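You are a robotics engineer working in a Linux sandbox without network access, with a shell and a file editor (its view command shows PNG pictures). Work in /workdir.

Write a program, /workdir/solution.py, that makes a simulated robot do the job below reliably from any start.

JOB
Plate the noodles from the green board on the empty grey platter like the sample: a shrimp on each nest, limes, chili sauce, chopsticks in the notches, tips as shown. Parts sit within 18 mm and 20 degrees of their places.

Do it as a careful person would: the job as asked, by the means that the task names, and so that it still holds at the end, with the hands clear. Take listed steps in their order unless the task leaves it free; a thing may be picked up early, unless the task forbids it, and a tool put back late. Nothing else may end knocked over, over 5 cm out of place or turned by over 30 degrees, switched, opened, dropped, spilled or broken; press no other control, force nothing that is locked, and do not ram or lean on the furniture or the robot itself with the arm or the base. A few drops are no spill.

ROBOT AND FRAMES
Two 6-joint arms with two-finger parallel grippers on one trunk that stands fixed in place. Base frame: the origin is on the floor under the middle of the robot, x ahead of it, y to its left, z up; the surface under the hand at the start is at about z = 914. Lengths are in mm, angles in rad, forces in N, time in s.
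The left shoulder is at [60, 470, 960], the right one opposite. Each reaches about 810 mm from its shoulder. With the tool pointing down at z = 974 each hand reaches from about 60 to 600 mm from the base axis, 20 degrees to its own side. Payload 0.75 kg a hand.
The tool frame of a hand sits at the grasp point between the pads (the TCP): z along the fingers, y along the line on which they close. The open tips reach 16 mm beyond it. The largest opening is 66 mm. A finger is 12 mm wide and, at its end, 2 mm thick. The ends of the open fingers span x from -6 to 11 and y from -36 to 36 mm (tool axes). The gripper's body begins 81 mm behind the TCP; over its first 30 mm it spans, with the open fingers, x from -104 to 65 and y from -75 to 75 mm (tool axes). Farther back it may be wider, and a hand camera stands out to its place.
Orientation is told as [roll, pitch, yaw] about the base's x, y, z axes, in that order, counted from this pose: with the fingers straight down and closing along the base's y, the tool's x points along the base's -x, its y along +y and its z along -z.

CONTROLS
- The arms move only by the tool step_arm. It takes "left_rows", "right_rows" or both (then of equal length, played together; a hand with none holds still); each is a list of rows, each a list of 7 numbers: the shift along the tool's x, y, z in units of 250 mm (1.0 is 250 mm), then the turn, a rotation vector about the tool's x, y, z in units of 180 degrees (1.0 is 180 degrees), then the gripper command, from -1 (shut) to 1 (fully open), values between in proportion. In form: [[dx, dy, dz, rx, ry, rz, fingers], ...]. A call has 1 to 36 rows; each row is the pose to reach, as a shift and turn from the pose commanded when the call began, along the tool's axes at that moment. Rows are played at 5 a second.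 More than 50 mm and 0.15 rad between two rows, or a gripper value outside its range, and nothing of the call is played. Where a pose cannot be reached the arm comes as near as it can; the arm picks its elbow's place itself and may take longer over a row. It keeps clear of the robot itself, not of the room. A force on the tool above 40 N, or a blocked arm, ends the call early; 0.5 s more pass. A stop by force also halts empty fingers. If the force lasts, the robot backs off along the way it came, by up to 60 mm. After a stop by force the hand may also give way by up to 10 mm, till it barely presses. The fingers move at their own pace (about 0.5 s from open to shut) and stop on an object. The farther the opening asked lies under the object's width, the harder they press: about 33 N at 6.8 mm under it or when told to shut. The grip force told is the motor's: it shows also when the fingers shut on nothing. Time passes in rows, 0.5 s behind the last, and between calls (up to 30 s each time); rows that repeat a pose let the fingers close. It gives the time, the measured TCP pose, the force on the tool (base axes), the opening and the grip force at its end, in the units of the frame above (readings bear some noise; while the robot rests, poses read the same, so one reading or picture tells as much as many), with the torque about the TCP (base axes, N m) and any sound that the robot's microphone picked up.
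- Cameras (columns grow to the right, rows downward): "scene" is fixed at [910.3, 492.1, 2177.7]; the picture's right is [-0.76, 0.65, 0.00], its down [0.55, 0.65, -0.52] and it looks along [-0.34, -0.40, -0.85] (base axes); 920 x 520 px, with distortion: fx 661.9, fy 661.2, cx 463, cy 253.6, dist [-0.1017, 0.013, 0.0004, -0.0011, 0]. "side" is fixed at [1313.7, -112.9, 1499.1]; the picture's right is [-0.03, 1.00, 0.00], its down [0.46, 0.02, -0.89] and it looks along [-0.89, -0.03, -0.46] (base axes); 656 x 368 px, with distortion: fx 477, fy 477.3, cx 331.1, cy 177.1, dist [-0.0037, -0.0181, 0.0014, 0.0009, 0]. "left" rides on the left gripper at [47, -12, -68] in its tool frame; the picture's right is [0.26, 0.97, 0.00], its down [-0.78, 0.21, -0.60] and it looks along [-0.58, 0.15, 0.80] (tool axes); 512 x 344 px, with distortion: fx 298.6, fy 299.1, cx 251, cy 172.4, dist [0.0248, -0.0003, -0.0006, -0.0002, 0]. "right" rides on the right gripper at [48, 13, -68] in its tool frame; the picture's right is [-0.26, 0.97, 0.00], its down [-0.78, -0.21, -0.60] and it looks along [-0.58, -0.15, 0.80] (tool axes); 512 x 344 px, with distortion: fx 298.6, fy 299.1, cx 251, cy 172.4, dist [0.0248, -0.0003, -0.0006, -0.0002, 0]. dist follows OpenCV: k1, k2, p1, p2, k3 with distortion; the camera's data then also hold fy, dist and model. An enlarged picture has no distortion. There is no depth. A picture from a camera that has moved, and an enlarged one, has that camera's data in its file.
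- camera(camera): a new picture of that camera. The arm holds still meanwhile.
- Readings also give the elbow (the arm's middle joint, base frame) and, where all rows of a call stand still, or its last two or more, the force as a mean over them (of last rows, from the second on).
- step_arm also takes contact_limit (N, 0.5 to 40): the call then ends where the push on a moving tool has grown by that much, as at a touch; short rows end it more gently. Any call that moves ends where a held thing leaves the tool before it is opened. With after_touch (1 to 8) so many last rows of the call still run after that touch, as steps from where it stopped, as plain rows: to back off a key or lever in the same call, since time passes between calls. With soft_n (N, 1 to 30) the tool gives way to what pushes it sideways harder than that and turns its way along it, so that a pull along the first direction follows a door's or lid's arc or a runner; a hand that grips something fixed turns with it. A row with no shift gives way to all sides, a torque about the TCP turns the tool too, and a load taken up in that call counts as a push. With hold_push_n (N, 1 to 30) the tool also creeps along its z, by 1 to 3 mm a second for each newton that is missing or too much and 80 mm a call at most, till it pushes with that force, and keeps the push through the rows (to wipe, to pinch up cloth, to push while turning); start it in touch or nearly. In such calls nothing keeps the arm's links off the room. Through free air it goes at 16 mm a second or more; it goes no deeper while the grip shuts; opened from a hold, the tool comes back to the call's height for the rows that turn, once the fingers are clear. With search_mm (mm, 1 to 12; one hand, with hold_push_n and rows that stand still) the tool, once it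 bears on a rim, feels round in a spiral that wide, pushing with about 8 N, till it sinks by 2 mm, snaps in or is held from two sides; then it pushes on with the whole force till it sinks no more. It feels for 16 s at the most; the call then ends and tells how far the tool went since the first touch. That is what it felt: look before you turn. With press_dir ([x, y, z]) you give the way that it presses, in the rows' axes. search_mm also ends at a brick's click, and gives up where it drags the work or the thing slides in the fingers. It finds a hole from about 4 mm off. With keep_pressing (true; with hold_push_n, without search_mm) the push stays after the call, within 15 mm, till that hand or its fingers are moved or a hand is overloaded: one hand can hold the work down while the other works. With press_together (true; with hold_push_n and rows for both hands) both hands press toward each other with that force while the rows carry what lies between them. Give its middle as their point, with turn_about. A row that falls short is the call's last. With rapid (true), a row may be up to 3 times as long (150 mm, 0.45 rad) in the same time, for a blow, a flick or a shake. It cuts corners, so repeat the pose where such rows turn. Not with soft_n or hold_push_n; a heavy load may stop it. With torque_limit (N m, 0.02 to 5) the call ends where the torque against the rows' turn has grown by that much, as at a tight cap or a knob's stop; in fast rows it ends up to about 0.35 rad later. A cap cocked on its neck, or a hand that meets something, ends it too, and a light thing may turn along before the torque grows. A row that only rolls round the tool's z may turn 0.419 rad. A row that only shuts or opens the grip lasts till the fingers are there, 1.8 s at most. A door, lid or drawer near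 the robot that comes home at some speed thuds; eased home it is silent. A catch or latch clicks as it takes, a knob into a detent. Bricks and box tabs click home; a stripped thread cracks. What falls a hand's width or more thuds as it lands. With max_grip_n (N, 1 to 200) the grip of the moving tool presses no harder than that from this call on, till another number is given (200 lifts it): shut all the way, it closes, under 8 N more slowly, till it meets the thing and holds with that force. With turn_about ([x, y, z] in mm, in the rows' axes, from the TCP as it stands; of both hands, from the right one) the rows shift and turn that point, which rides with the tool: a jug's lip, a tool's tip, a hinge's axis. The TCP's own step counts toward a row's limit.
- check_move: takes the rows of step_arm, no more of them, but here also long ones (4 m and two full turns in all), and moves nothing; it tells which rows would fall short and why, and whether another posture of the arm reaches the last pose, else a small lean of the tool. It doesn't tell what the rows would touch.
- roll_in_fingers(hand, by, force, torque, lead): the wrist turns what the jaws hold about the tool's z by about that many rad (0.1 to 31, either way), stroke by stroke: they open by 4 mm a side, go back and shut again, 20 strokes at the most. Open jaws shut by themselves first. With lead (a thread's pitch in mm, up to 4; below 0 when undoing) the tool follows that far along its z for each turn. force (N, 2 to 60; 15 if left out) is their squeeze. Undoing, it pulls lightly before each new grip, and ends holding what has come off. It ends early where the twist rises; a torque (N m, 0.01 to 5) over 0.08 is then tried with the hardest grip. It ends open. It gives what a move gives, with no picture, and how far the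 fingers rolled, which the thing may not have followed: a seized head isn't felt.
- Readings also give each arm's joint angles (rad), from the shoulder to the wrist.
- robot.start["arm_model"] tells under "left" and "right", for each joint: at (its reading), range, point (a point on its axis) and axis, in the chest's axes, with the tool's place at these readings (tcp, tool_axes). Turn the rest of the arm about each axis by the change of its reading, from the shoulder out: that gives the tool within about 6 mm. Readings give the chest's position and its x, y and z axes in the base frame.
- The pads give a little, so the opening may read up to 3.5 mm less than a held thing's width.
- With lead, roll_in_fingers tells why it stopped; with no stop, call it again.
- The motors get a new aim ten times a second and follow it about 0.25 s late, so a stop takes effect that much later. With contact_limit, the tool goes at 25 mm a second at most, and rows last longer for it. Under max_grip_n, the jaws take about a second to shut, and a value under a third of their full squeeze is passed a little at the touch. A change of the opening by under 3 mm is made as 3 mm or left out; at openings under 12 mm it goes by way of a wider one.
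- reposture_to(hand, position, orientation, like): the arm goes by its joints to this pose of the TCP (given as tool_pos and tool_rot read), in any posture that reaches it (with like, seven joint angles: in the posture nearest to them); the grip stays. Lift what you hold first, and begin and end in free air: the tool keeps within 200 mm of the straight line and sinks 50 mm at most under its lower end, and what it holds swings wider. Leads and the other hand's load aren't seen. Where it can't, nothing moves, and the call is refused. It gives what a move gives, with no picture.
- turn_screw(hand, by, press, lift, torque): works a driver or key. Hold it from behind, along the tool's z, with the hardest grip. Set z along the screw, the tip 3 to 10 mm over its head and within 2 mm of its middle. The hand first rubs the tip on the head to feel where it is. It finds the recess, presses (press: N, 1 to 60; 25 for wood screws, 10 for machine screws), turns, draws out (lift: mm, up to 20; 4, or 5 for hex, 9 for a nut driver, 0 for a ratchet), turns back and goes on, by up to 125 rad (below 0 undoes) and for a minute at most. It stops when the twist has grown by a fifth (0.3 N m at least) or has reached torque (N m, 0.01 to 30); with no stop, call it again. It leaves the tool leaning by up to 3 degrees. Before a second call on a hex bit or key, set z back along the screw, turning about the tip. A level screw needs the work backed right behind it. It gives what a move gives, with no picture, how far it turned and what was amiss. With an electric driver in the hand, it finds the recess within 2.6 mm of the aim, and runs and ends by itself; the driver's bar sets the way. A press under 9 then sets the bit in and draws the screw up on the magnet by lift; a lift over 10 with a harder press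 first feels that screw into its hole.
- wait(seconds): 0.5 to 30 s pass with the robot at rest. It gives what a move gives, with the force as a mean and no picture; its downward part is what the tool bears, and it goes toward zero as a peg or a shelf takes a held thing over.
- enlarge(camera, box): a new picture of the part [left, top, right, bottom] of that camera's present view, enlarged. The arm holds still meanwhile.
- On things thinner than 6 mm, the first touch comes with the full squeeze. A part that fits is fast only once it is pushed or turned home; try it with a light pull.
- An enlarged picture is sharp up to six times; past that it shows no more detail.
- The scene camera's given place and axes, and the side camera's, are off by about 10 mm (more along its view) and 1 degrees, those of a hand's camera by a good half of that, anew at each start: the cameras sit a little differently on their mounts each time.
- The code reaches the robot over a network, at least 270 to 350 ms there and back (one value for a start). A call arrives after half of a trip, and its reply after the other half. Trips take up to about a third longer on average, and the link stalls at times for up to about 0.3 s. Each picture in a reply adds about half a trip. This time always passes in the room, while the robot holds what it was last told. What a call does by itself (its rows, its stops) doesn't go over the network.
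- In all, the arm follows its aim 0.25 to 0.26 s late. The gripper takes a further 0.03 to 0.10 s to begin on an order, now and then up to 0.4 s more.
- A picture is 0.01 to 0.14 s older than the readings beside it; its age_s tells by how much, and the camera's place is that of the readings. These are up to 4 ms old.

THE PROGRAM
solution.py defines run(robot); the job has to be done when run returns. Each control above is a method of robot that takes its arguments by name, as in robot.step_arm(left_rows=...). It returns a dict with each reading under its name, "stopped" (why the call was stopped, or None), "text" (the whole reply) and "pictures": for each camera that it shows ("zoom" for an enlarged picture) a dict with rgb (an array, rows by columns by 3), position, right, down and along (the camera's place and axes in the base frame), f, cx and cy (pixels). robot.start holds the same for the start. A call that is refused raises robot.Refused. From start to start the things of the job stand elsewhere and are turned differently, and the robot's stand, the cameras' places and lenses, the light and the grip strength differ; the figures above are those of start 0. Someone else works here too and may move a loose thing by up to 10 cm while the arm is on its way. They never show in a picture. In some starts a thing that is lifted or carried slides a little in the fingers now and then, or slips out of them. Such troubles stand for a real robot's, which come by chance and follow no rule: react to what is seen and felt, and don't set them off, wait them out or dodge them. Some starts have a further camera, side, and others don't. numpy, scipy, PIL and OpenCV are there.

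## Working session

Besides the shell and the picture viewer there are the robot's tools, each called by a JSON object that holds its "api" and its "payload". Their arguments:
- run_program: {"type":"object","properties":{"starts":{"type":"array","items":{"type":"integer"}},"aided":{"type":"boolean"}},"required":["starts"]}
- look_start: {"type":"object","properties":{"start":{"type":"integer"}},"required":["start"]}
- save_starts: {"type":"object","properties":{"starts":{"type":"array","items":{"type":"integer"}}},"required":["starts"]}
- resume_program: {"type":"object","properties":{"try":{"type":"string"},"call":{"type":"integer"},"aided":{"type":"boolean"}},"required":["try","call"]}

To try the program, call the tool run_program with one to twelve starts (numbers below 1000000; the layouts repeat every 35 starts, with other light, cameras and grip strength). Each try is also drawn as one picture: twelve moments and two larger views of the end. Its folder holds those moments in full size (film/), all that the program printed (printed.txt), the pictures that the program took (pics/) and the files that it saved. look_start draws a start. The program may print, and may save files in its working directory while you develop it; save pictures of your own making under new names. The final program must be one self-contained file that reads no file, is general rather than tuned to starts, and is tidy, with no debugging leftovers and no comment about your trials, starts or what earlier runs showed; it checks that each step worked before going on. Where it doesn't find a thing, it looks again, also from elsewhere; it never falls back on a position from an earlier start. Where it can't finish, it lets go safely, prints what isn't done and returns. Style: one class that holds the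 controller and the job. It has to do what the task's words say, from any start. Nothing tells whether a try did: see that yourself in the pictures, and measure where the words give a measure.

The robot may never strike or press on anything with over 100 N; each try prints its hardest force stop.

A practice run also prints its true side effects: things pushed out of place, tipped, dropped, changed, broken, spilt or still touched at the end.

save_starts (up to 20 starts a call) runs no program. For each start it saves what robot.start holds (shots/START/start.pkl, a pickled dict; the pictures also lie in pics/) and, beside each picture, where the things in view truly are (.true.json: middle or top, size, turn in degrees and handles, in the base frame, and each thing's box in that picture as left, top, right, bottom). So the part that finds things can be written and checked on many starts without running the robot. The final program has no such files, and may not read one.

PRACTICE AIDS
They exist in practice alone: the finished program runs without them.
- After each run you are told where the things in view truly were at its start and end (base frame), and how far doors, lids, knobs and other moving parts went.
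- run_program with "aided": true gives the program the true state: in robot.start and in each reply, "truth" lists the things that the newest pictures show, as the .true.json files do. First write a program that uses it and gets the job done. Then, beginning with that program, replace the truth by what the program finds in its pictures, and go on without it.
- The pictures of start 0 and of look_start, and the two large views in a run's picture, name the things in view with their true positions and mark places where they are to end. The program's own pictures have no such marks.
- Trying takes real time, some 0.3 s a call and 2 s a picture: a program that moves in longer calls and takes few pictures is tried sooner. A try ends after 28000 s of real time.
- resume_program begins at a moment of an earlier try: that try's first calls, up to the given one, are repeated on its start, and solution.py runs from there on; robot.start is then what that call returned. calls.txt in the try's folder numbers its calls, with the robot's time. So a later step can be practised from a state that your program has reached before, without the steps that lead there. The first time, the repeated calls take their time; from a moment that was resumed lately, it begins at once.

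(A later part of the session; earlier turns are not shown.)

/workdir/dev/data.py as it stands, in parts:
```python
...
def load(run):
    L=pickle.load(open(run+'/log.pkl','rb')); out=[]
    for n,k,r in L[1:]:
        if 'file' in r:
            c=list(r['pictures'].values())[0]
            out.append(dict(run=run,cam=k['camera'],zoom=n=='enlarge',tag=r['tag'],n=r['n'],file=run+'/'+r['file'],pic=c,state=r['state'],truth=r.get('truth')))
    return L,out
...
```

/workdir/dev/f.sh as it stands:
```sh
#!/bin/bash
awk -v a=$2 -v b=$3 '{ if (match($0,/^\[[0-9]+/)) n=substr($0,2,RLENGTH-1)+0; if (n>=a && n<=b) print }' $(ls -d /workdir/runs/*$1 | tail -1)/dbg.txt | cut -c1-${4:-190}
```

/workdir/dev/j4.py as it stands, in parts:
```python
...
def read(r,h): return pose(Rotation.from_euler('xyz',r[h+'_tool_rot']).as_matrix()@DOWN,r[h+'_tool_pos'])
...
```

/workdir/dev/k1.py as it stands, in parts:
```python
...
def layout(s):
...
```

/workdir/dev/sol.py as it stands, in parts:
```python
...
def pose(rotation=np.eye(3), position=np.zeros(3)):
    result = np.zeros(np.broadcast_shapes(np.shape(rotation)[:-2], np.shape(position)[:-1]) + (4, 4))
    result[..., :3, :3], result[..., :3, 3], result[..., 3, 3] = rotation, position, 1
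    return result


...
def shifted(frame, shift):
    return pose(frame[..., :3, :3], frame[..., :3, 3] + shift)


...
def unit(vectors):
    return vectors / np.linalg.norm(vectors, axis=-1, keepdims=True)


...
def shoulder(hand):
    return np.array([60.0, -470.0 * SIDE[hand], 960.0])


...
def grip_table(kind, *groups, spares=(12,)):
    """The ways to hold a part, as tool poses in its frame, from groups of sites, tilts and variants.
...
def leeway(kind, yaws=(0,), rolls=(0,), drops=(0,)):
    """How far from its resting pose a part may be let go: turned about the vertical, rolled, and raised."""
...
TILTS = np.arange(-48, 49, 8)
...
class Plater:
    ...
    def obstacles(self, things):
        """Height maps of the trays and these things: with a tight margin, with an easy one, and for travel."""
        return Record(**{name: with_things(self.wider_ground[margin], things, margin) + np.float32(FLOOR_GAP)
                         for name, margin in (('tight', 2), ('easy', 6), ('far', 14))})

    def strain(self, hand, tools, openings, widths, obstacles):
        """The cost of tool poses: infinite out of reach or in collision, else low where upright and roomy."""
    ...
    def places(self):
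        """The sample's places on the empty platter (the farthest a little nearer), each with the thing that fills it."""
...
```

View /workdir/runs/026_start349/film.png

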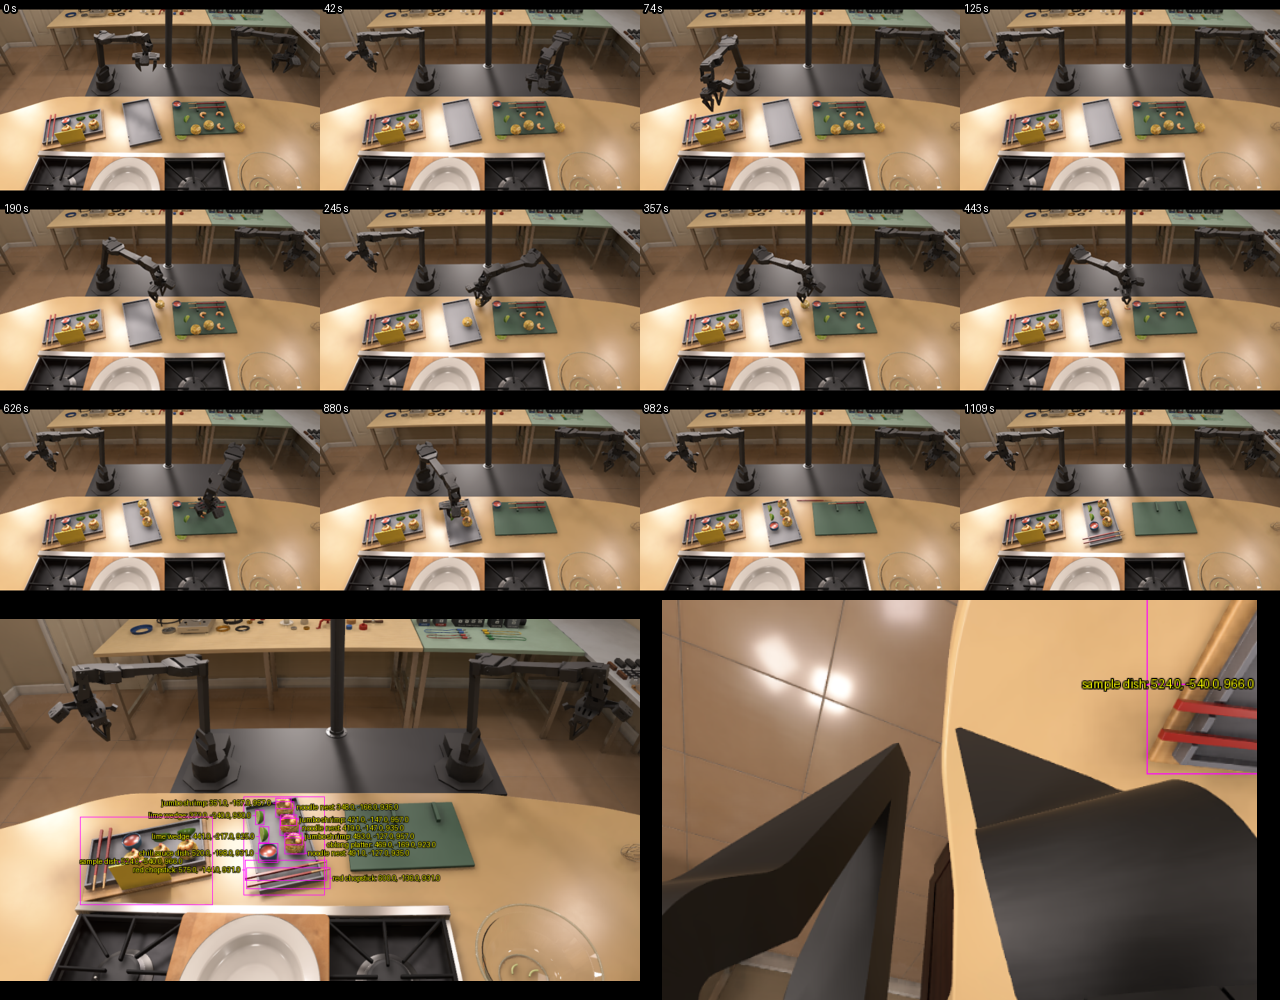

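```bash
cd /workdir/dev; export OMP_NUM_THREADS=1; ./f.sh 331 117 203 | grep -v 'see ' | cut -c1-165
```

```text
[117 310s]    move r 42 to [ 250. -700. 1140.] err [-2.2  1.2  0.7] 0.3 up -0.6 w 64.6 0.0   
[119 310s] PLACES x-x-------- missing [] real 396s
[119 310s] MOVE shrimp left relay cost 16.2 [469.2 251.2 931.6] lean 0 -> [405.   45.  921.6] err [-0.1  2.2  0.6] yaw 0 tilt 0/0
[119 310s]   grip w44.0 tilt 0 at [470.1 251.2 942. ]
[120 320s]    move l 36 to [470.1 251.2 990. ] err [-0.5 -0.5  0.1] 0.1 up -0.8 w 57.5 0.1   
        upd shrimp [468.4 251.2 931.6] by 0.7/0 m0.96 e0.95 err [-0.4  1.9  0.6] yaw 0 tilt 0/0
[121 320s]   grip w44.0 tilt 0 at [469.3 251.3 942. ]
[122 322s]    move l 8 to [469.3 251.3 978. ] err [ 1.3  1.4 -0.2] 0.1 up 1.8 w 57.5 0.0   
[123 324s]    move l 6 to [469.3 251.3 942. ] err [1.3 1.2 1.4] 0.3 up 1.7 w 57.5 0.1   
[124 325s]    move l 6 to [469.3 251.3 942. ] err [-0.6 -0.8 -1. ] 0.2 up 1.0 w 57.5 0.0   
[125 327s]    fingers 0.0 -> 42.8 3.4 
[126 329s]    move l 3 to [468.3 250.9 949.6] err [-0.1  0.  -1. ] 0.1 up -1.7 w 42.5 3.5   
[127 330s]    fingers 0.0 -> 42.5 4.2 
[128 334s]    move l 24 to [405.7  44.4 945.6] err [-1.4 -1.7 -1. ] 0.5 up 1.8 w 42.5 3.8   
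[129 334s]   held shrimp shift(tool) [0. 0. 0.] turn [0.  0.3 0.1] m0.84 e0.67 err [-1.5  1.1  0.6] yaw -0 tilt 0/0
[130 336s]    move l 6 to [405.5  44.1 937.6] err [1.2 1.1 1.5] 0.3 up 1.3 w 42.5 3.7   
[131 337s]    move l 6 to [405.5  44.1 937.6] err [ 0.9  1.1 -1.6] 0.1 up 0.5 w 42.5 3.7   
[132 338s]    move l 6 to [405.5  44.1 937.6] err [ 0.5  0.1 -0.8] 0.2 up -1.7 w 42.5 3.8   
[133 340s]    move l 3 to [405.5  44.1 930.6] err [-0.2  0.7  0.8] 0.1 up 0.8 w 42.5 3.5   
[134 341s]    fingers 53.8 -> 53.7 0.0 
[135 343s]    move l 10 to [405.2  45.1 981.6] err [-1.  -0.6 -0.6] 0.2 up -2.0 w 53.7 0.0   
        upd shrimp [404.2  43.8 921.6] by 1.7/0 m0.93 e0.71 err [-0.   1.   0.6] yaw 1 tilt 0/0
[137 351s]    move l 42 to [ 250.  700. 1140.] err [-1.1  0.5  3.1] 0.4 up -0.3 w 53.7 0.1   
[139 351s] PLACES x-x-------- missing [] real 448s
[139 351s] MOVE shrimp right final cost 13.5 [404.2  44.1 921.6] lean 0 -> [642.5 -74.8 957.6] err [-0.1  1.3  0.6] yaw 1 tilt 0/0
[139 351s]   grip w43.0 tilt 40 at [404.4  39.8 930.9]
[140 364s]    move r 36 to [406.    8.8 967.6] err [ 0.8 -0.1  0.9] 0.3 up 1.7 w 55.4 0.0   
        upd shrimp [404.9  42.8 921.6] by 1.3/0 m1.01 e0.68 err [0.6 0.2 0.6] yaw 1 tilt 0/0
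[141 364s]   grip w43.0 tilt 40 at [405.1  38.5 930.9]
[142 366s]    move r 8 to [406.3  15.3 958.4] err [ 1.7 -1.5  1.8] 0.4 up -0.5 w 55.4 0.1   
[143 369s]    move r 6 to [405.1  38.5 930.9] err [ 0.6 -1.1  0.2] 0.4 up -0.6 w 55.4 0.0   
[144 371s]    fingers 0.0 -> 41.5 4.5 
[145 372s]    move r 3 to [406.9  38.4 940.6] err [ 0.6  0.5 -2.1] 0.4 up -3.0 w 41.5 5.2   
[146 373s]    fingers 0.0 -> 41.5 4.7 
[147 383s]    move r 24 to [634.1 -77.  985.3] err [-200.5  -73.9  -18.4] 87.3 up -1.7 w 15.0 0.0 stopped in row 36 (right hand): the held thing left the tool; the c
[148 384s]    fingers 0.0 -> 0.7 0.0 
[149 386s]    fingers 0.0 -> 0.7 0.1 
[150 387s]    fingers 52.5 -> 52.7 0.2 
[151 389s]    move r 10 to [ 404.9 -163.3 1012.7] err [-0.8  0.9 10.4] 1.9 up 0.6 w 52.7 0.1   
[152 396s]    move r 42 to [ 250. -700. 1140.] err [-0.1 -0.3  5.1] 0.3 up 0.2 w 52.7 0.0   
        NEW shrimp [ 440.3 -150.2  927.6] m1.05 e0.95 err [ 0.6 -1.1  0.6] yaw -1 tilt 0/0
[154 396s] PLACES x-x-------- missing [] real 500s
[154 396s] MOVE shrimp right shove cost 15.6 [ 440.4 -150.1  927.6] lean 0 -> [ 419.1 -124.8  938.5] err [ 0.5 -1.1  0.6] yaw -1 tilt 0/0
[155 409s]    move r 36 to [ 441.7 -147.5  998.5] err [0.1 1.3 3.2] 0.5 up -0.2 w 58.5 0.0   
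        upd shrimp [ 439.3 -150.7  927.6] by 1.7/1 m0.74 e0.94 err [-1.  -1.8  0.6] yaw -0 tilt 0/0
[157 411s]    move r 8 to [ 441.7 -147.5  986.5] err [-0.  -0.1 -1.1] 0.2 up 0.8 w 58.5 0.1   
[158 413s]    move r 6 to [ 441.7 -147.5  950.5] err [ 1.6  0.7 -0. ] 0.3 up 0.7 w 58.5 0.0   
[159 414s]    move r 6 to [ 441.7 -147.5  950.5] err [ 0.7 -0.2 -2.4] 0.2 up -1.0 w 58.5 0.1   
[160 415s]    move r 6 to [ 441.7 -147.5  950.5] err [ 0.3 -0.7 -0.2] 0.1 up -0.4 w 58.5 0.1   
[161 418s]    move r 5 to [ 419.1 -124.8  938.5] err [ 7.4 -5.8  9.8] 1.2 up 4.2 w 58.8 0.8   
[162 420s]    move r 5 to [ 421.6 -127.4  938.5] err [ 2.9 -0.6  9.5] 1.3 up 12.5 w 58.5 0.1   
[163 421s]    fingers 58.6 -> 58.5 0.3 
[164 423s]    move r 10 to [ 423.5 -128.5  997.9] err [-0.   0.2  0.9] 0.2 up -2.6 w 58.5 0.1   
[165 429s]    move r 42 to [ 250. -700. 1140.] err [-0.3  1.  -1.1] 0.5 up 0.1 w 58.5 0.2   
        NEW shrimp [ 434.8 -140.9  927.6] m1.08 e0.90 err [ 0.8 -1.   0.6] yaw -1 tilt 0/0
[167 429s] PLACES x-x-------- missing [] real 543s
[167 429s] MOVE shrimp right relay cost 17.1 [ 434.8 -140.8  927.6] lean 0 -> [420.  -75.  927.6] err [ 0.7 -1.   0.6] yaw -1 tilt 0/0
[167 429s]   grip w44.0 tilt 0 at [ 435.9 -137.3  938. ]
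[168 443s]    move r 36 to [ 435.9 -137.3  986. ] err [-0.4  1.5  5. ] 0.4 up 0.6 w 54.7 0.0   
        upd shrimp [ 433.2 -141.8  927.6] by 2.1/0 m0.79 e0.88 err [-1.  -1.9  0.6] yaw -1 tilt 0/0
[169 443s]   grip w44.0 tilt 0 at [ 434.3 -138.2  938. ]
[170 446s]    move r 8 to [ 434.3 -138.2  974. ] err [ 1.6 -3.1  0.7] 0.3 up 1.2 w 54.7 0.0   
[171 448s]    move r 6 to [ 434.3 -138.2  938. ] err [ 0.6 -2.   1. ] 0.4 up 1.3 w 54.7 0.0   
[172 449s]    move r 6 to [ 434.3 -138.2  938. ] err [ 0.6 -0.8  0.4] 0.2 up -0.9 w 54.7 0.1   
[173 451s]    fingers 0.0 -> 42.8 3.5 
[174 453s]    move r 3 to [ 434.8 -138.3  947.5] err [-1.   0.6 -0.5] 0.0 up -2.2 w 42.8 3.9   
[175 454s]    fingers 0.0 -> 42.8 3.3 
[176 459s]    move r 24 to [417.3 -72.2 952.5] err [ 0.1 -0.  -0.8] 0.2 up -1.2 w 42.8 3.9   
[177 459s]   held shrimp shift(tool) [ 0.  0. -0.] turn [-0.   4.2 -0.1] m0.85 e0.65 err [ 0.6 -2.2  0.2] yaw -1 tilt 4/0
[178 461s]    move r 6 to [417.8 -73.1 944.8] err [ 0.9 -1.   0.2] 0.4 up 0.5 w 42.8 3.4   
[179 463s]    move r 3 to [417.8 -73.1 937.8] err [ 0.9 -0.5  1.2] 0.3 up 2.1 w 42.8 3.8   
[180 464s]    fingers 53.8 -> 54.1 0.0 
[181 466s]    move r 10 to [420.8 -77.3 986.5] err [ 1.6 -0.3 -1.1] 0.1 up -1.7 w 54.1 0.1   
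        upd shrimp [420.6 -76.1 927.6] by 0.6/0 m0.87 e0.88 err [ 0.9 -2.   0.6] yaw -1 tilt 0/0
[183 474s]    move r 42 to [ 250. -700. 1140.] err [-0.7 -0.3  1.2] 0.4 up -0.5 w 54.1 0.1   
[185 474s] PLACES x-x-------- missing [] real 594s
[185 474s] MOVE shrimp right final cost 14.0 [420.5 -76.3 927.6] lean 0 -> [642.8 -74.6 957.6] err [ 0.9 -2.2  0.6] yaw -2 tilt 0/0
[185 474s]   grip w43.0 tilt 40 at [417.7 -73.  936.9]
[186 487s]    move r 36 to [397.3 -49.7 973.6] err [-0.8  4.2  2.2] 0.8 up 0.0 w 54.1 0.0   
        upd shrimp [420.5 -75.7 927.6] by 1.2/0 m1.00 e0.86 err [ 0.4 -1.3  0.6] yaw -3 tilt 0/0
[187 487s]   grip w43.0 tilt 40 at [417.6 -72.3 936.9]
[188 489s]    move r 8 to [402.3 -54.9 964.4] err [ 0.5 -0.2  1.2] 0.6 up 0.5 w 54.1 0.1   
[189 491s]    move r 6 to [417.6 -72.3 936.9] err [-0.9  1.1  0.3] 0.3 up -0.5 w 54.1 0.0   
[190 493s]    fingers 0.0 -> 41.5 5.0 
[191 495s]    move r 3 to [416.6 -71.7 946.2] err [-0.1  0.3  1.9] 0.4 up -1.7 w 41.5 5.6   
[192 496s]    fingers 0.0 -> 41.5 5.4 
[193 500s]    move r 24 to [633.5 -76.6 985.8] err [ 1.7 -3.  -1. ] 0.5 up 0.2 w 41.5 5.1   
[194 500s]   held shrimp shift(tool) [-0.1  0.   0. ] turn [ 0.3 -0.3  0. ] m0.88 e0.67 err [ 0.5 -2.   1.2] yaw -2 tilt 22/22
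[195 502s]    move r 6 to [634.7 -75.5 976.8] err [-0.9  0.5 -0.1] 0.2 up 0.9 w 41.5 5.6   
[196 504s]    move r 3 to [635.1 -75.1 969.8] err [0.2 0.9 1.4] 0.3 up 2.2 w 41.5 5.8   
[197 505s]    fingers 52.5 -> 52.4 0.2 
[198 507s]    move r 10 to [596.7 -72.7 995.1] err [-1.   0.9 -0.9] 0.3 up -0.6 w 52.4 0.1   
        upd shrimp [643.4 -74.6 957.6] by 0.9/6 m0.79 e0.81 err [ 0.6 -1.   0.6] yaw -3 tilt 0/0
[201 521s]    move r 42 to [ 250. -700. 1140.] err [-0.5 -0.9  1.2] 0.2 up -0.4 w 52.4 0.1   
[203 521s] PLACES x-x-------- missing [] real 649s
[203 521s] MOVE shrimp left relay cost 4.4 [455.7 411.  931.6] lean 0 -> [405.   45.  921.6] err [1.8 2.1 0.6] yaw 1 tilt 0/0
[203 521s]   grip w44.0 tilt 8 at [462.7 410.3 942.1]
```

```bash
cd /workdir/dev; export OMP_NUM_THREADS=1; ./f.sh 331 330 350 | grep -v 'see ' | cut -c1-165; ./f.sh 331 402 445 | grep -v 'see ' | cut -c1-165
```

```text
        upd stick [ 396.1 -101.1  932. ] by 0.2/0 m0.95 e0.84 err [-0.5 -0.2  1. ] yaw -0 tilt 0/0
[331 824s]    move l 42 to [ 250.  700. 1140.] err [ 0.4 -1.8 -1.1] 0.3 up 0.3 w 16.7 0.0   
[333 824s] PLACES x-xx--xx--x missing [] real 988s
[333 824s] MOVE shrimp right relay cost 26.4 [645.4 -72.4 956.3] lean 8 -> [435.  -90.  927.6] err [ 2.3  0.  -0.7] yaw 3 tilt 8/0
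[333 824s]   grip w43.0 tilt 55 at [642.7 -72.  968.2]
[335 837s]    move r 36 to [603.4 -69.2 995.6] err [-2.3  4.3  0.6] 0.5 up -0.6 w 55.1 0.0   
        upd shrimp [645.6 -72.6 955.3] by 1.0/0 m0.65 e0.68 err [ 2.5 -0.2 -1.7] yaw 3 tilt 8/0
[336 837s]   grip w43.0 tilt 55 at [642.9 -72.3 967.2]
[337 840s]    move r 8 to [613.4 -70.2 987.7] err [ 0.5 -0.  -0.2] 0.3 up -0.2 w 55.1 0.0   
[338 842s]    move r 6 to [642.9 -72.3 967.2] err [-0.4  0.5 -1.2] 0.3 up 0.5 w 55.1 0.0   
[339 843s]    fingers 0.0 -> 45.6 4.9 
[340 845s]    move r 3 to [643.3 -73.4 970.3] err [-0.3 -0.3  4.1] 0.4 up -2.2 w 40.5 5.5 stopped in row 3 (right hand): the held thing left the tool; the comma  
[341 846s]    fingers 0.0 -> 40.8 6.1 
[342 848s]    move r 3 to [643.5 -73.2 963.3] err [ 0.6  1.  16.8] 1.5 up -0.3 w 40.8 5.3   
[343 850s]    fingers 55.0 -> 54.7 0.0 
[344 852s]    move r 10 to [ 603.2  -69.9 1009.1] err [-0.5 -0.6 15.7] 1.6 up -0.8 w 54.7 0.0   
[344 852s] PICK FAILED
[345 860s]    move r 42 to [ 250. -700. 1140.] err [-2.8  1.5 -0. ] 0.7 up -0.5 w 54.7 0.0   
[347 860s] PLACES x-xx--xx--x missing [] real 1026s
[347 860s] MOVE stick left final cost 1.9 [402.1 333.8 942. ] lean 0 -> [422.1 -92.9 931. ] err [-0.1  1.5  0. ] yaw 0 tilt 0/0
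[347 860s]   grip w7.4 tilt 24 at [400.3 371.8 955.9]
[348 871s]    move l 36 to [399.4 391.3 999.8] err [-0.4  0.1 -0.6] 0.3 up 1.1 w 19.7 0.1   
        upd stick [402.  334.5 942. ] by 0.6/1 m0.97 e1.00 err [0.  2.2 0. ] yaw -0 tilt 0/0
[349 871s]   grip w7.4 tilt 24 at [400.6 372.6 955.9]
[350 873s]    move l 8 to [400.  387.2 988.8] err [ 0.2 -0.5 -0.4] 0.1 up 1.6 w 19.7 0.1   
[402 988s]    move r 42 to [ 250. -700. 1140.] err [0.6 1.1 0.9] 0.2 up 0.0 w 64.3 0.1   
        upd shrimp [645.8 -69.8 956.4] by 3.5/7 m0.88 e0.63 err [ 2.5  0.1 -0.6] yaw 4 tilt 6/0
[404 988s] PLACES xxxx--xx-xx missing [] real 1160s
[404 988s] MOVE shrimp left relay cost 10.3 [576.9 261.8 931.6] lean 0 -> [390.   45.  921.6] err [0.4 0.2 0.6] yaw 2 tilt 0/0
[404 988s]   grip w44.0 tilt 8 at [575.4 262.  942.9]
[405 999s]    move l 36 to [569.4 259.1 990.5] err [-3.8 -4.  -2.2] 0.6 up -1.9 w 54.7 0.1   
        upd shrimp [576.1 261.9 931.6] by 0.9/0 m0.86 e0.78 err [-0.5  0.3  0.6] yaw 2 tilt 0/0
[406 999s]   grip w44.0 tilt 8 at [574.6 262.2 942.9]
[407 1001s]    move l 8 to [570.1 260.  978.6] err [-0.7  0.1 -0.8] 0.3 up 1.0 w 54.7 0.0   
[408 1003s]    move l 6 to [574.6 262.2 942.9] err [-0.1 -1.6  1.1] 0.3 up 1.7 w 54.7 0.1   
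[409 1004s]    move l 6 to [574.6 262.2 942.9] err [-1.3 -1.  -0.5] 0.4 up -0.0 w 54.7 0.0   
[410 1005s]    move l 6 to [574.6 262.2 942.9] err [-0.6 -0.9  2. ] 0.5 up -0.2 w 54.7 0.0   
[411 1007s]    fingers 0.0 -> 42.8 3.7 
[412 1009s]    move l 3 to [575.4 262.  951.7] err [ 0.  -0.6  4.9] 0.4 up -2.4 w 42.8 3.2   
[413 1010s]    fingers 0.0 -> 42.8 3.4 
[414 1016s]    move l 24 to [391.1  45.2 946.7] err [-1.1 -1.1 -1.4] 0.2 up -1.7 w 42.8 3.4   
[415 1016s]   held shrimp shift(tool) [-0.   0.   0.1] turn [-2. -0.  0.] m0.77 e0.56 err [-0.1  2.   1. ] yaw 2 tilt 2/0
[416 1018s]    move l 6 to [391.4  44.9 939.7] err [ 0.1  0.5 -1.1] 0.2 up -1.5 w 42.8 3.4   
[417 1020s]    move l 3 to [391.4  44.9 932.7] err [ 0.7 -0.7  0.9] 0.3 up 3.7 w 42.8 3.5   
[418 1021s]    fingers 53.8 -> 53.7 0.1 
[419 1023s]    move l 10 to [396.2  50.4 982.5] err [0.9 0.4 2. ] 0.1 up -2.0 w 53.7 0.0   
        upd shrimp [390.4  42.6 921.6] by 1.7/0 m0.85 e0.70 err [-0.1  1.7  0.6] yaw 1 tilt 0/0
[421 1030s]    move l 42 to [ 250.  700. 1140.] err [ 2.2 -0.4  0.1] 0.4 up 0.7 w 53.7 0.1   
[423 1030s] PLACES xxxx--xx-xx missing [] real 1202s
[423 1030s] MOVE shrimp right final cost 7.5 [390.5  42.6 921.6] lean 0 -> [576.6 -91.7 957.6] err [-0.1  1.6  0.6] yaw 2 tilt 0/0
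[423 1030s]   grip w43.0 tilt 32 at [390.2  43.9 935.2]
[424 1044s]    move r 36 to [393.4  18.6 975.9] err [-0.5  0.2  2. ] 0.2 up -0.2 w 54.4 0.0   
        upd shrimp [390.5  42.6 921.6] by 0.0/0 m1.04 e0.38 err [-0.1  1.7  0.6] yaw 2 tilt 0/0
[425 1044s]   grip w43.0 tilt 32 at [390.3  43.8 935.2]
[426 1046s]    move r 8 to [392.6  24.9 965.7] err [ 2.3 -1.1  2. ] 0.2 up -1.5 w 54.4 0.1   
[427 1048s]    move r 6 to [390.3  43.8 935.2] err [-0.3 -0.9  1.4] 0.3 up -0.4 w 54.4 0.1   
[428 1049s]    move r 6 to [390.3  43.8 935.2] err [-0.  -0.6  1.5] 0.4 up -0.5 w 54.4 0.2   
[429 1050s]    move r 6 to [390.3  43.8 935.2] err [1.  0.2 0.5] 0.4 up -0.5 w 54.4 0.0   
[430 1052s]    fingers 0.0 -> 41.1 5.0 
[431 1054s]    move r 3 to [391.7  44.9 945.1] err [2.2 1.  1. ] 0.3 up -2.1 w 41.1 5.5   
[432 1055s]    fingers 0.0 -> 41.1 4.4 
[433 1061s]    move r 24 to [576.5 -94.3 988.3] err [-0.1  0.2 -0.6] 0.3 up 0.2 w 41.1 4.9   
[434 1061s]   held shrimp shift(tool) [-0.   0.   0.7] turn [-0.1  3.  -0.1] m0.82 e0.65 err [ 1.2 -1.3 -0.3] yaw 0 tilt 10/11
[435 1063s]    move r 6 to [575.5 -93.9 980.9] err [-2.   0.9 -2.7] 0.5 up 0.1 w 41.1 3.6   
[436 1064s]    move r 6 to [575.5 -93.9 980.9] err [-0.4  1.  -0.5] 0.2 up -0.3 w 41.1 4.7   
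[437 1066s]    move r 3 to [575.5 -93.9 973.9] err [-0.2  1.6  1. ] 0.3 up 1.7 w 41.1 4.5   
[438 1067s]    fingers 52.1 -> 52.4 0.1 
[439 1069s]    move r 10 to [ 543.2  -86.8 1011.8] err [-0.4  1.7 -2. ] 0.4 up 0.1 w 52.4 0.0   
        upd shrimp [573.2 -87.2 957.6] by 4.3/0 m0.72 e0.51 err [-2.8  0.1  0.6] yaw -3 tilt 0/0
[441 1077s]    move r 42 to [ 250. -700. 1140.] err [-0.1  1.5  1.4] 0.3 up -0.0 w 52.4 0.0   
        upd shrimp [577.7 -88.3 957.6] by 4.6/1 m0.87 e0.68 err [ 1.7 -1.   0.6] yaw -2 tilt 0/0
[443 1077s] PLACES xxxxx-xx-xx missing [] real 1247s
[443 1077s] MOVE dish left final cost 1.7 [371.5 172.4 935. ] lean 0 -> [477.4 -38.8 931. ] err [ 0.   0.6 -0. ] yaw 0 tilt 0/0
[443 1077s]   grip w51.5 tilt 32 at [370.  174.2 945.1]
[444 1088s]    move l 36 to [352.9 193.1 985.8] err [-1.6  0.3  1. ] 0.2 up 1.5 w 63.9 0.1   
        upd dish [372.5 172.4 935. ] by 1.1/0 m0.91 e1.00 err [1.1 0.5 0. ] yaw 0 tilt 0/0
[445 1088s]   grip w51.5 tilt 32 at [370.9 174.1 945.1]
```

```bash
cd /workdir; ls dev | tr '\n' ' '
```

```text
__pycache__ a.png b.png b1.pkl b1.py b2.py bm.py c.png c1.pkl c1.py c2.pkl c2.py c3.py c4.py d.png data.py dbg.txt e.py ed.py f.sh f1.pkl f1.py f2.py feat.py ff.py harness.py hb.py he.py hs.py j1.py j2.py j3.py j4.py j5.pkl j5.py k1.py k2.py k3.py kin.py lg.py lm.py m1.pkl m1.py m2.py m3.py m4.pkl m4.py m5.py m6.pkl m6.py m7.py m8.py m8_0.pkl m8_0.png m8_12.pkl m8_12.png m8_20.pkl m8_20.png m8_28.pkl m8_28.png m8_3.pkl m8_3.png m8_31.pkl m8_31.png m8_7.pkl m8_7.png m8_9.pkl m8_9.png m9.py mem.py mk.sh mont.py nw.py o0.txt o1.txt prof pv.py q.py rec.py replay.py rp.py s1.py s2.py s3.py s4.py s5.py s6.py s6_0.png s6_31.png s6_7.png s7.py sc0.png sc12.png sc18.png sc24.png sc30.png sc6.png sh.py shapes0.py sol.py st1.py sum.py sv.py t1.py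 t1_0.png t1_12.png t1_20.png t1_28.png t1_3.png t1_31.png t1_7.png t1_9.png t2.py t3.py v0.py viz.py vv.py wb.py x0.py x1.py x2.py x3.py x4.py x5.py y1.py y2.py y3.py y4.py ye.py z1.py z10.py z11.py z12.py z13.py z14.py z15.py z16.py z17.py z18.py z19.py z2.py z20.py z3.py z4.py z5.py z6.py z7.py z8.py z9.py 
```

```bash
cd /workdir/dev; cat > tt.py <<'E'
# true pose history of the things of a kind: tt.py <kind> <start>
import sys,pickle,glob,numpy as np
NAME={'noodle nest':'nest','jumbo shrimp':'shrimp','lime wedge':'lime','chili sauce dish':'dish','red chopstick':'stick'}
d=sorted(glob.glob(f'/workdir/runs/*start{sys.argv[2]}'))[-1]; f=open(d+'/log.pkl','rb'); n=-1; seen=set()
while 1:
    try: name,k,r=pickle.load(f)
    except EOFError: break
    n+=1
    for x in r.get('truth') or []:
        if NAME.get(x['name'])==sys.argv[1]:
            key=(tuple(x['centre']),x['yaw'],x['tilt'])
            if key not in seen and (len(sys.argv)<4 or x['centre'][0]>float(sys.argv[3]) and x['centre'][1]<0): print(n,key)
            seen.add(key)
E
python tt.py shrimp 331 600; echo; python tt.py shrimp 321 600; echo; python tt.py shrimp 341 600;  echo; python tt.py shrimp 329 600; echo; python tt.py shrimp 296 600
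```

```text
193 ((642.0, -83.0, 976.0), -133.0, 21)
194 ((642.0, -83.0, 976.0), -133.0, 22)
195 ((641.0, -79.0, 968.0), -133.0, 22)
196 ((642.0, -78.0, 962.0), -133.0, 21)
197 ((643.0, -75.0, 957.0), -128.0, 0)
198 ((642.0, -78.0, 957.0), -126.0, 0)
339 ((642.0, -76.0, 957.0), -125.0, 0)
340 ((641.0, -78.0, 963.0), -124.0, 1)
341 ((641.0, -78.0, 967.0), -124.0, 1)
342 ((643.0, -76.0, 969.0), -124.0, 2)
343 ((643.0, -75.0, 957.0), -124.0, 0)

226 ((632.0, -104.0, 972.0), -132.0, 11)
228 ((629.0, -104.0, 968.0), -139.0, 20)
229 ((630.0, -105.0, 966.0), -139.0, 21)
230 ((629.0, -105.0, 967.0), -139.0, 20)
231 ((630.0, -106.0, 962.0), -139.0, 18)
232 ((631.0, -103.0, 957.0), -134.0, 0)
233 ((630.0, -103.0, 957.0), -133.0, 0)

170 ((614.0, -64.0, 976.0), -137.0, 22)
172 ((613.0, -59.0, 967.0), -134.0, 20)
173 ((615.0, -60.0, 965.0), -134.0, 20)
174 ((616.0, -58.0, 957.0), -131.0, 0)

184 ((629.0, -105.0, 971.0), -135.0, 10)
186 ((629.0, -101.0, 968.0), -143.0, 18)
187 ((629.0, -102.0, 962.0), -143.0, 18)
188 ((630.0, -100.0, 957.0), -139.0, 0)

182 ((643.0, -85.0, 975.0), -127.0, 22)
184 ((642.0, -84.0, 966.0), -129.0, 24)
185 ((642.0, -84.0, 969.0), -129.0, 24)
186 ((642.0, -84.0, 963.0), -129.0, 23)
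187 ((643.0, -81.0, 957.0), -124.0, 0)
```

```bash
cd /workdir/dev; export OMP_NUM_THREADS=1; cat k1.py; cat > rl.py <<'E'
# shrimp releases: truth before opening and after
import sys,pickle,glob,numpy as np
for d in sorted(sum([glob.glob(f'/workdir/runs/{a}*') for a in sys.argv[1:]],[])):
    f=open(d+'/log.pkl','rb'); n=-1; prev=None; out=[]
    while 1:
        try: name,k,r=pickle.load(f)
        except EOFError: break
        n+=1
        S=[x for x in r.get('truth') or [] if x['name']=='jumbo shrimp']
        if prev:
            for p in prev:
                if p['tilt']>=6 and 955<p['centre'][2]<968:
                    q=[x for x in S if np.linalg.norm(np.subtract(x['centre'],p['centre']))<12 and x['tilt']<3 and x['centre'][2]==957]
                    if q:
                        q=q[0]; a=np.radians(q['yaw']); dd=np.subtract(q['centre'],p['centre'])[:2]@np.array([[np.cos(a),-np.sin(a)],[np.sin(a),np.cos(a)]])
                        out.append(f"{n}: t{p['tilt']} yaw {p['yaw']:.0f} {q['yaw']-p['yaw']:+.0f} d {dd[0]:.0f},{dd[1]:.0f}")
        if S: prev=S
    if out: print(d[-12:],' | '.join(out))
E
python rl.py 023 024 025 026
```

```text
# kinematic dry run of the planner on the true layouts
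import sys,time,pickle,json; t0=time.time()
from sol import *
np.set_printoptions(linewidth=220,suppress=True,precision=1)
NAME={'noodle nest':'nest','jumbo shrimp':'shrimp','lime wedge':'lime','chili sauce dish':'dish','red chopstick':'stick'}
def layout(s):
    P=Plater(Record(start=pickle.load(open(f'/workdir/shots/{s}/start.pkl','rb')))); T={}
    for c in('scene','side','left','right'):
        try: L=json.load(open(f'/workdir/shots/{s}/pics/000_{c}.true.json'))['things']
        except FileNotFoundError: continue
        for t in L: T[t['name'],tuple(t['centre'])]=t
    T=list(T.values())
    for n,k in(('oblong platter','platter'),('garnish board','board')):
        t=[t for t in T if t['name']==n][0]; P.state[SLOT[k]]=*t['centre'][:2],np.radians(t['yaw'])
    P.front_edge=(1e-4,-.02,min(P.state[SLOT['board']][0]-190,305)); P.map_ground()
    for t in T:
        if t['name'] in NAME:
            k=NAME[t['name']]; sh=KINDS[k].shape; tilt=t['tilt'] if t['tilt']<90 else abs(t['tilt']-120); R=about(Z,np.radians(t['yaw']+180*(t['tilt']>=90)))
            az=np.linspace(0,2*np.pi,72); C=pose(turn(np.radians(tilt)*np.c_[np.cos(az),np.sin(az),0*az])@R,t['centre']); C=lowered(sh,C,P.ground)
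            P.things.append(Record(kind=k,pose=C[C[:,2,3].argmin()]))
    return P
if __name__=='__main__':
 print('import',time.time()-t0,{k:len(g.costs) for k,g in GRIPS.items()})
 for s in map(int,sys.argv[1:]):
    try: P=layout(s)
    except IndexError: print(s,'no truth'); continue
    t0=time.time(); o=[]
    for r in range(30):
        pl=P.places()
        if all(p.thing for p in pl): break
        m=P.next_move(pl)
        if not m: o.append('STUCK '+str([p.kind for p in pl if not p.thing])); break
        if m.path is not None:
            th=m.thing; d=(m.path[-1]-m.path[0])[:3,3]*(1,1,0); d*=1-7/np.linalg.norm(d); th.pose=levelled(KINDS[th.kind].shape,shifted(th.pose,d),P.ground); o.append(f'{th.kind[:2]}{m.hand[0].upper()}~{m.cost:.0f}{d[:2].round()}t{180-np.degrees(lean(m.path[0])):.0f}'); continue
        g=P.choose_grip(m); th=m.thing; G=inverse(th.pose)@g.tool; tools=m.goal@LEEWAY[th.kind].poses@G
        c=P.strain(m.hand,tools,g.opening,g.width,P.obstacles([t for t in P.things if t is not th]))+LEEWAY[th.kind].costs
        o+=bool(th.kind in('lime',) or m.cost>5.5)*[f"{th.kind[:2]}{m.hand[0].upper()}{'' if m.final else '>'}{m.cost:.0f}[{180-np.degrees(lean(g.tool)):.0f},{180-np.degrees(lean(tools[c.argmin()])):.0f}{'' if th.kind not in('shrimp','lime') else ',w%.0f'%g.width}]"]; th.pose=m.goal
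    print(s,len(P.things),r,f'{time.time()-t0:.0f}s',' '.join(o),flush=True)
023_start211 196: t7 yaw -65 +1 d -0,-1
023_start213 171: t8 yaw -56 -1 d 1,1
023_start214 218: t6 yaw 12 +0 d 0,1
023_start215 265: t8 yaw 54 +0 d 0,0
023_start216 188: t17 yaw -147 +3 d 1,-1 | 225: t10 yaw -143 +1 d -1,-2 | 264: t11 yaw -146 +0 d 0,0
023_start219 172: t7 yaw -7 -1 d 0,0 | 252: t9 yaw -7 -2 d 4,3
023_start221 151: t6 yaw 25 +0 d 0,0
023_start223 269: t9 yaw 1 +0 d 1,-0
023_start236 195: t23 yaw -137 +5 d -4,-3
024_start247 203: t6 yaw -68 +0 d 0,0
024_start253 174: t7 yaw 27 -1 d 1,-0 | 214: t6 yaw 33 -2 d 1,1 | 250: t9 yaw 33 +0 d 2,-0
024_start259 228: t19 yaw -140 +5 d -2,-1
024_start261 260: t23 yaw -131 +6 d -4,-0 | 299: t9 yaw -137 +2 d -1,-1
024_start263 166: t7 yaw 2 +0 d -3,-1 | 186: t11 yaw -6 +1 d 3,-1
024_start269 239: t7 yaw -167 +0 d -0,-1
024_start274 172: t9 yaw -73 -1 d 1,-0 | 267: t7 yaw -67 +0 d -1,0
025_start288 171: t6 yaw 31 +0 d 0,0
025_start290 112: t12 yaw 13 -1 d 1,-2 | 130: t15 yaw 10 +1 d -0,-2 | 150: t6 yaw 13 +0 d -1,-1 | 152: t8 yaw 13 +1 d 3,1
025_start296 187: t23 yaw -129 +5 d -3,-1 | 223: t9 yaw -142 +2 d -1,-0
025_start298 185: t22 yaw -5 -1 d -2,-0 | 187: t7 yaw -5 +0 d 4,0
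025_start306 197: t17 yaw -134 +4 d -2,-1 | 216: t8 yaw -141 +0 d 3,3
026_start321 232: t18 yaw -139 +5 d -3,-1 | 270: t10 yaw -137 -1 d -3,-2
026_start329 188: t18 yaw -143 +4 d -2,-1 | 225: t10 yaw -142 +0 d -0,-2
026_start331 197: t21 yaw -133 +5 d -3,-1 | 438: t12 yaw -140 +3 d -1,-1
026_start341 174: t20 yaw -134 +3 d -2,-1 | 236: t6 yaw -146 +0 d -1,1
026_start348 106: t8 yaw -152 +2 d -1,0 | 220: t9 yaw -150 +0 d 1,-0
```

```bash
cd /workdir/dev; export OMP_NUM_THREADS=1; cat > k4.py <<'E'
from k1 import *
import sol
def far(s,extra=0):
    P=layout(s); P.things=[]
    for p in P.places()[:3]: P.things.append(Record(kind='nest',pose=p.pose))
    pl=P.places()[5]; inward=unit((shoulder('right')-pl.pose[:3,3])*(1,1,0))
    return P,shifted(pl.pose,extra*inward)
sites=[(1,2.8,1,88,44,0),(1,-0.6,1,101,44,0.1),(3.5,6,1,73,41,0.5),(-1.7,3.2,1,117,43,0.3),(12.5,5.7,1,14,24,0),(-2,5,1,124,43,0)]
for s in (6,14,16,26):
  for extra in (0,3):
    P,goal=far(s,extra); ob=P.obstacles(P.things); print('layout',s,'extra',extra,goal[:3,3],np.linalg.norm((goal[:3,3]-shoulder('right'))[:2]).round())
    for site in sites:
        G=grip_table('shrimp',([site],TILTS,[(7,2,0,0),(7,3.5,0,1),(7,1.3,-4,1.5),(7,1.3,4,1.5)]))
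        if not len(G.costs): print('  none',site); continue
        o=[]
        for yaw in (-5,0,5,10):
            best=[]
            for roll in (0,11,16,22,27,33):
                L=leeway('shrimp',(yaw,),(roll,)); tools=goal@L.poses@G.tools
                c=P.strain('right',tools,G.openings,G.widths,ob)+G.costs
                if np.isfinite(c.min()): best=f'y{yaw}:r{roll} c{c.min():.1f}'; break
            o.append(best or f'y{yaw}:-')
        print('  b',site[3],' | '.join(o))
E
python k4.py
```

```text
layout 6 extra 0 [ 634.5 -108.2  957.6] 679.0
  b 88 y-5:- | y0:- | y5:- | y10:-
  b 101 y-5:- | y0:- | y5:- | y10:-
  b 73 y-5:- | y0:- | y5:- | y10:-
  b 117 y-5:- | y0:r22 c5.2 | y5:r11 c4.8 | y10:r11 c4.0
  b 14 y-5:r22 c3.2 | y0:r22 c3.4 | y5:r27 c2.8 | y10:r27 c3.1
  b 124 y-5:r16 c4.3 | y0:r11 c4.2 | y5:r0 c4.7 | y10:r0 c3.1
layout 6 extra 3 [ 632.  -109.8  957.6] 676.0
  b 88 y-5:- | y0:- | y5:- | y10:-
  b 101 y-5:- | y0:- | y5:- | y10:-
  b 73 y-5:- | y0:- | y5:- | y10:-
  b 117 y-5:- | y0:r22 c4.8 | y5:r11 c4.6 | y10:r0 c6.2
  b 14 y-5:r22 c3.0 | y0:r22 c3.2 | y5:r22 c3.5 | y10:r27 c2.9
  b 124 y-5:r16 c4.0 | y0:r11 c4.0 | y5:r0 c4.5 | y10:r0 c2.9
layout 14 extra 0 [ 626.7 -101.2  957.6] 676.0
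  b 88 y-5:- | y0:- | y5:- | y10:-
  b 101 y-5:- | y0:- | y5:- | y10:-
  b 73 y-5:- | y0:- | y5:- | y10:-
  b 117 y-5:- | y0:r22 c4.8 | y5:r11 c4.6 | y10:r0 c6.2
  b 14 y-5:r22 c3.1 | y0:r22 c3.2 | y5:r22 c3.5 | y10:r27 c2.9
  b 124 y-5:r11 c5.0 | y0:r11 c4.0 | y5:r0 c4.5 | y10:r0 c2.9
layout 14 extra 3 [ 624.2 -102.8  957.6] 673.0
  b 88 y-5:- | y0:- | y5:- | y10:-
  b 101 y-5:- | y0:- | y5:- | y10:-
  b 73 y-5:- | y0:- | y5:- | y10:-
  b 117 y-5:- | y0:r16 c5.9 | y5:r11 c4.3 | y10:r0 c5.0
  b 14 y-5:r22 c2.9 | y0:r22 c3.0 | y5:r22 c3.3 | y10:r27 c2.8
  b 124 y-5:r11 c4.7 | y0:r11 c3.8 | y5:r0 c3.4 | y10:r0 c2.7Traceback (most recent call last):
  File "/workdir/dev/k4.py", line 11, in <module>
    P,goal=far(s,extra); ob=P.obstacles(P.things); print('layout',s,'extra',extra,goal[:3,3],np.linalg.norm((goal[:3,3]-shoulder('right'))[:2]).round())
           ~~~^^^^^^^^^
  File "/workdir/dev/k4.py", line 4, in far
    P=layout(s); P.things=[]
  File "/workdir/dev/k1.py", line 14, in layout
    t=[t for t in T if t['name']==n][0]; P.state[SLOT[k]]=*t['centre'][:2],np.radians(t['yaw'])
      ~~~~~~~~~~~~~~~~~~~~~~~~~~~~~~^^^
IndexError: list index out of range
```

```bash
cd /workdir/dev; export OMP_NUM_THREADS=1; ls ../shots | tr '\n' ' '; echo; sed -i 's/for s in (6,14,16,26)/for s in map(int,sys.argv[1:])/' k4.py; python - <<'E'
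import re
s=open('k1.py').read()
s=s.replace("    T=list(T.values())\n","    T=list(T.values())\n    if s==16 and not any(t['name']=='oblong platter' for t in T): T.append(dict(name='oblong platter',centre=[526,-71,923],yaw=-165))\n    if s==16 and not any(t['name']=='garnish board' for t in T): T.append(dict(name='garnish board',centre=[461,296,926],yaw=-88))\n")
open('k1.py','w').write(s)
E
python k4.py 16 26
```

```text
0 1 10 11 12 13 14 15 16 17 18 19 2 20 21 22 23 24 25 26 27 28 29 3 30 31 32 33 34 35 36 37 38 39 4 5 6 7 8 9 
layout 16 extra 0 [639.8 -80.3 957.6] 699.0
  b 88 y-5:- | y0:- | y5:- | y10:-
  b 101 y-5:- | y0:- | y5:- | y10:-
  b 73 y-5:- | y0:- | y5:- | y10:-
  b 117 y-5:- | y0:- | y5:- | y10:r22 c5.1
  b 14 y-5:r27 c3.6 | y0:r27 c3.8 | y5:- | y10:-
  b 124 y-5:r33 c4.7 | y0:r22 c6.4 | y5:r11 c5.9 | y10:r11 c5.1
layout 16 extra 3 [637.3 -82.  957.6] 696.0
  b 88 y-5:- | y0:- | y5:- | y10:-
  b 101 y-5:- | y0:- | y5:- | y10:-
  b 73 y-5:- | y0:- | y5:- | y10:-
  b 117 y-5:- | y0:- | y5:- | y10:r11 c6.2
  b 14 y-5:r27 c3.4 | y0:r27 c3.6 | y5:r27 c3.9 | y10:-
  b 124 y-5:r33 c4.5 | y0:r22 c5.1 | y5:r11 c5.7 | y10:r11 c4.2
layout 26 extra 0 [616.  -60.5 957.6] 691.0
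  b 88 y-5:- | y0:- | y5:- | y10:-
  b 101 y-5:- | y0:- | y5:- | y10:-
  b 73 y-5:- | y0:- | y5:- | y10:-
  b 117 y-5:- | y0:- | y5:r22 c6.5 | y10:r11 c6.1
  b 14 y-5:r27 c3.0 | y0:r27 c3.2 | y5:r27 c3.4 | y10:r27 c3.7
  b 124 y-5:r27 c5.0 | y0:r22 c5.1 | y5:r11 c5.6 | y10:r11 c4.0
layout 26 extra 3 [613.6 -62.3 957.6] 688.0
  b 88 y-5:- | y0:- | y5:- | y10:-
  b 101 y-5:- | y0:- | y5:- | y10:-
  b 73 y-5:- | y0:- | y5:- | y10:-
  b 117 y-5:- | y0:- | y5:r22 c5.3 | y10:r11 c4.9
  b 14 y-5:r27 c2.9 | y0:r27 c3.0 | y5:r27 c3.2 | y10:r27 c3.5
  b 124 y-5:r27 c4.8 | y0:r16 c4.4 | y5:r11 c5.4 | y10:r0 c6.0
```

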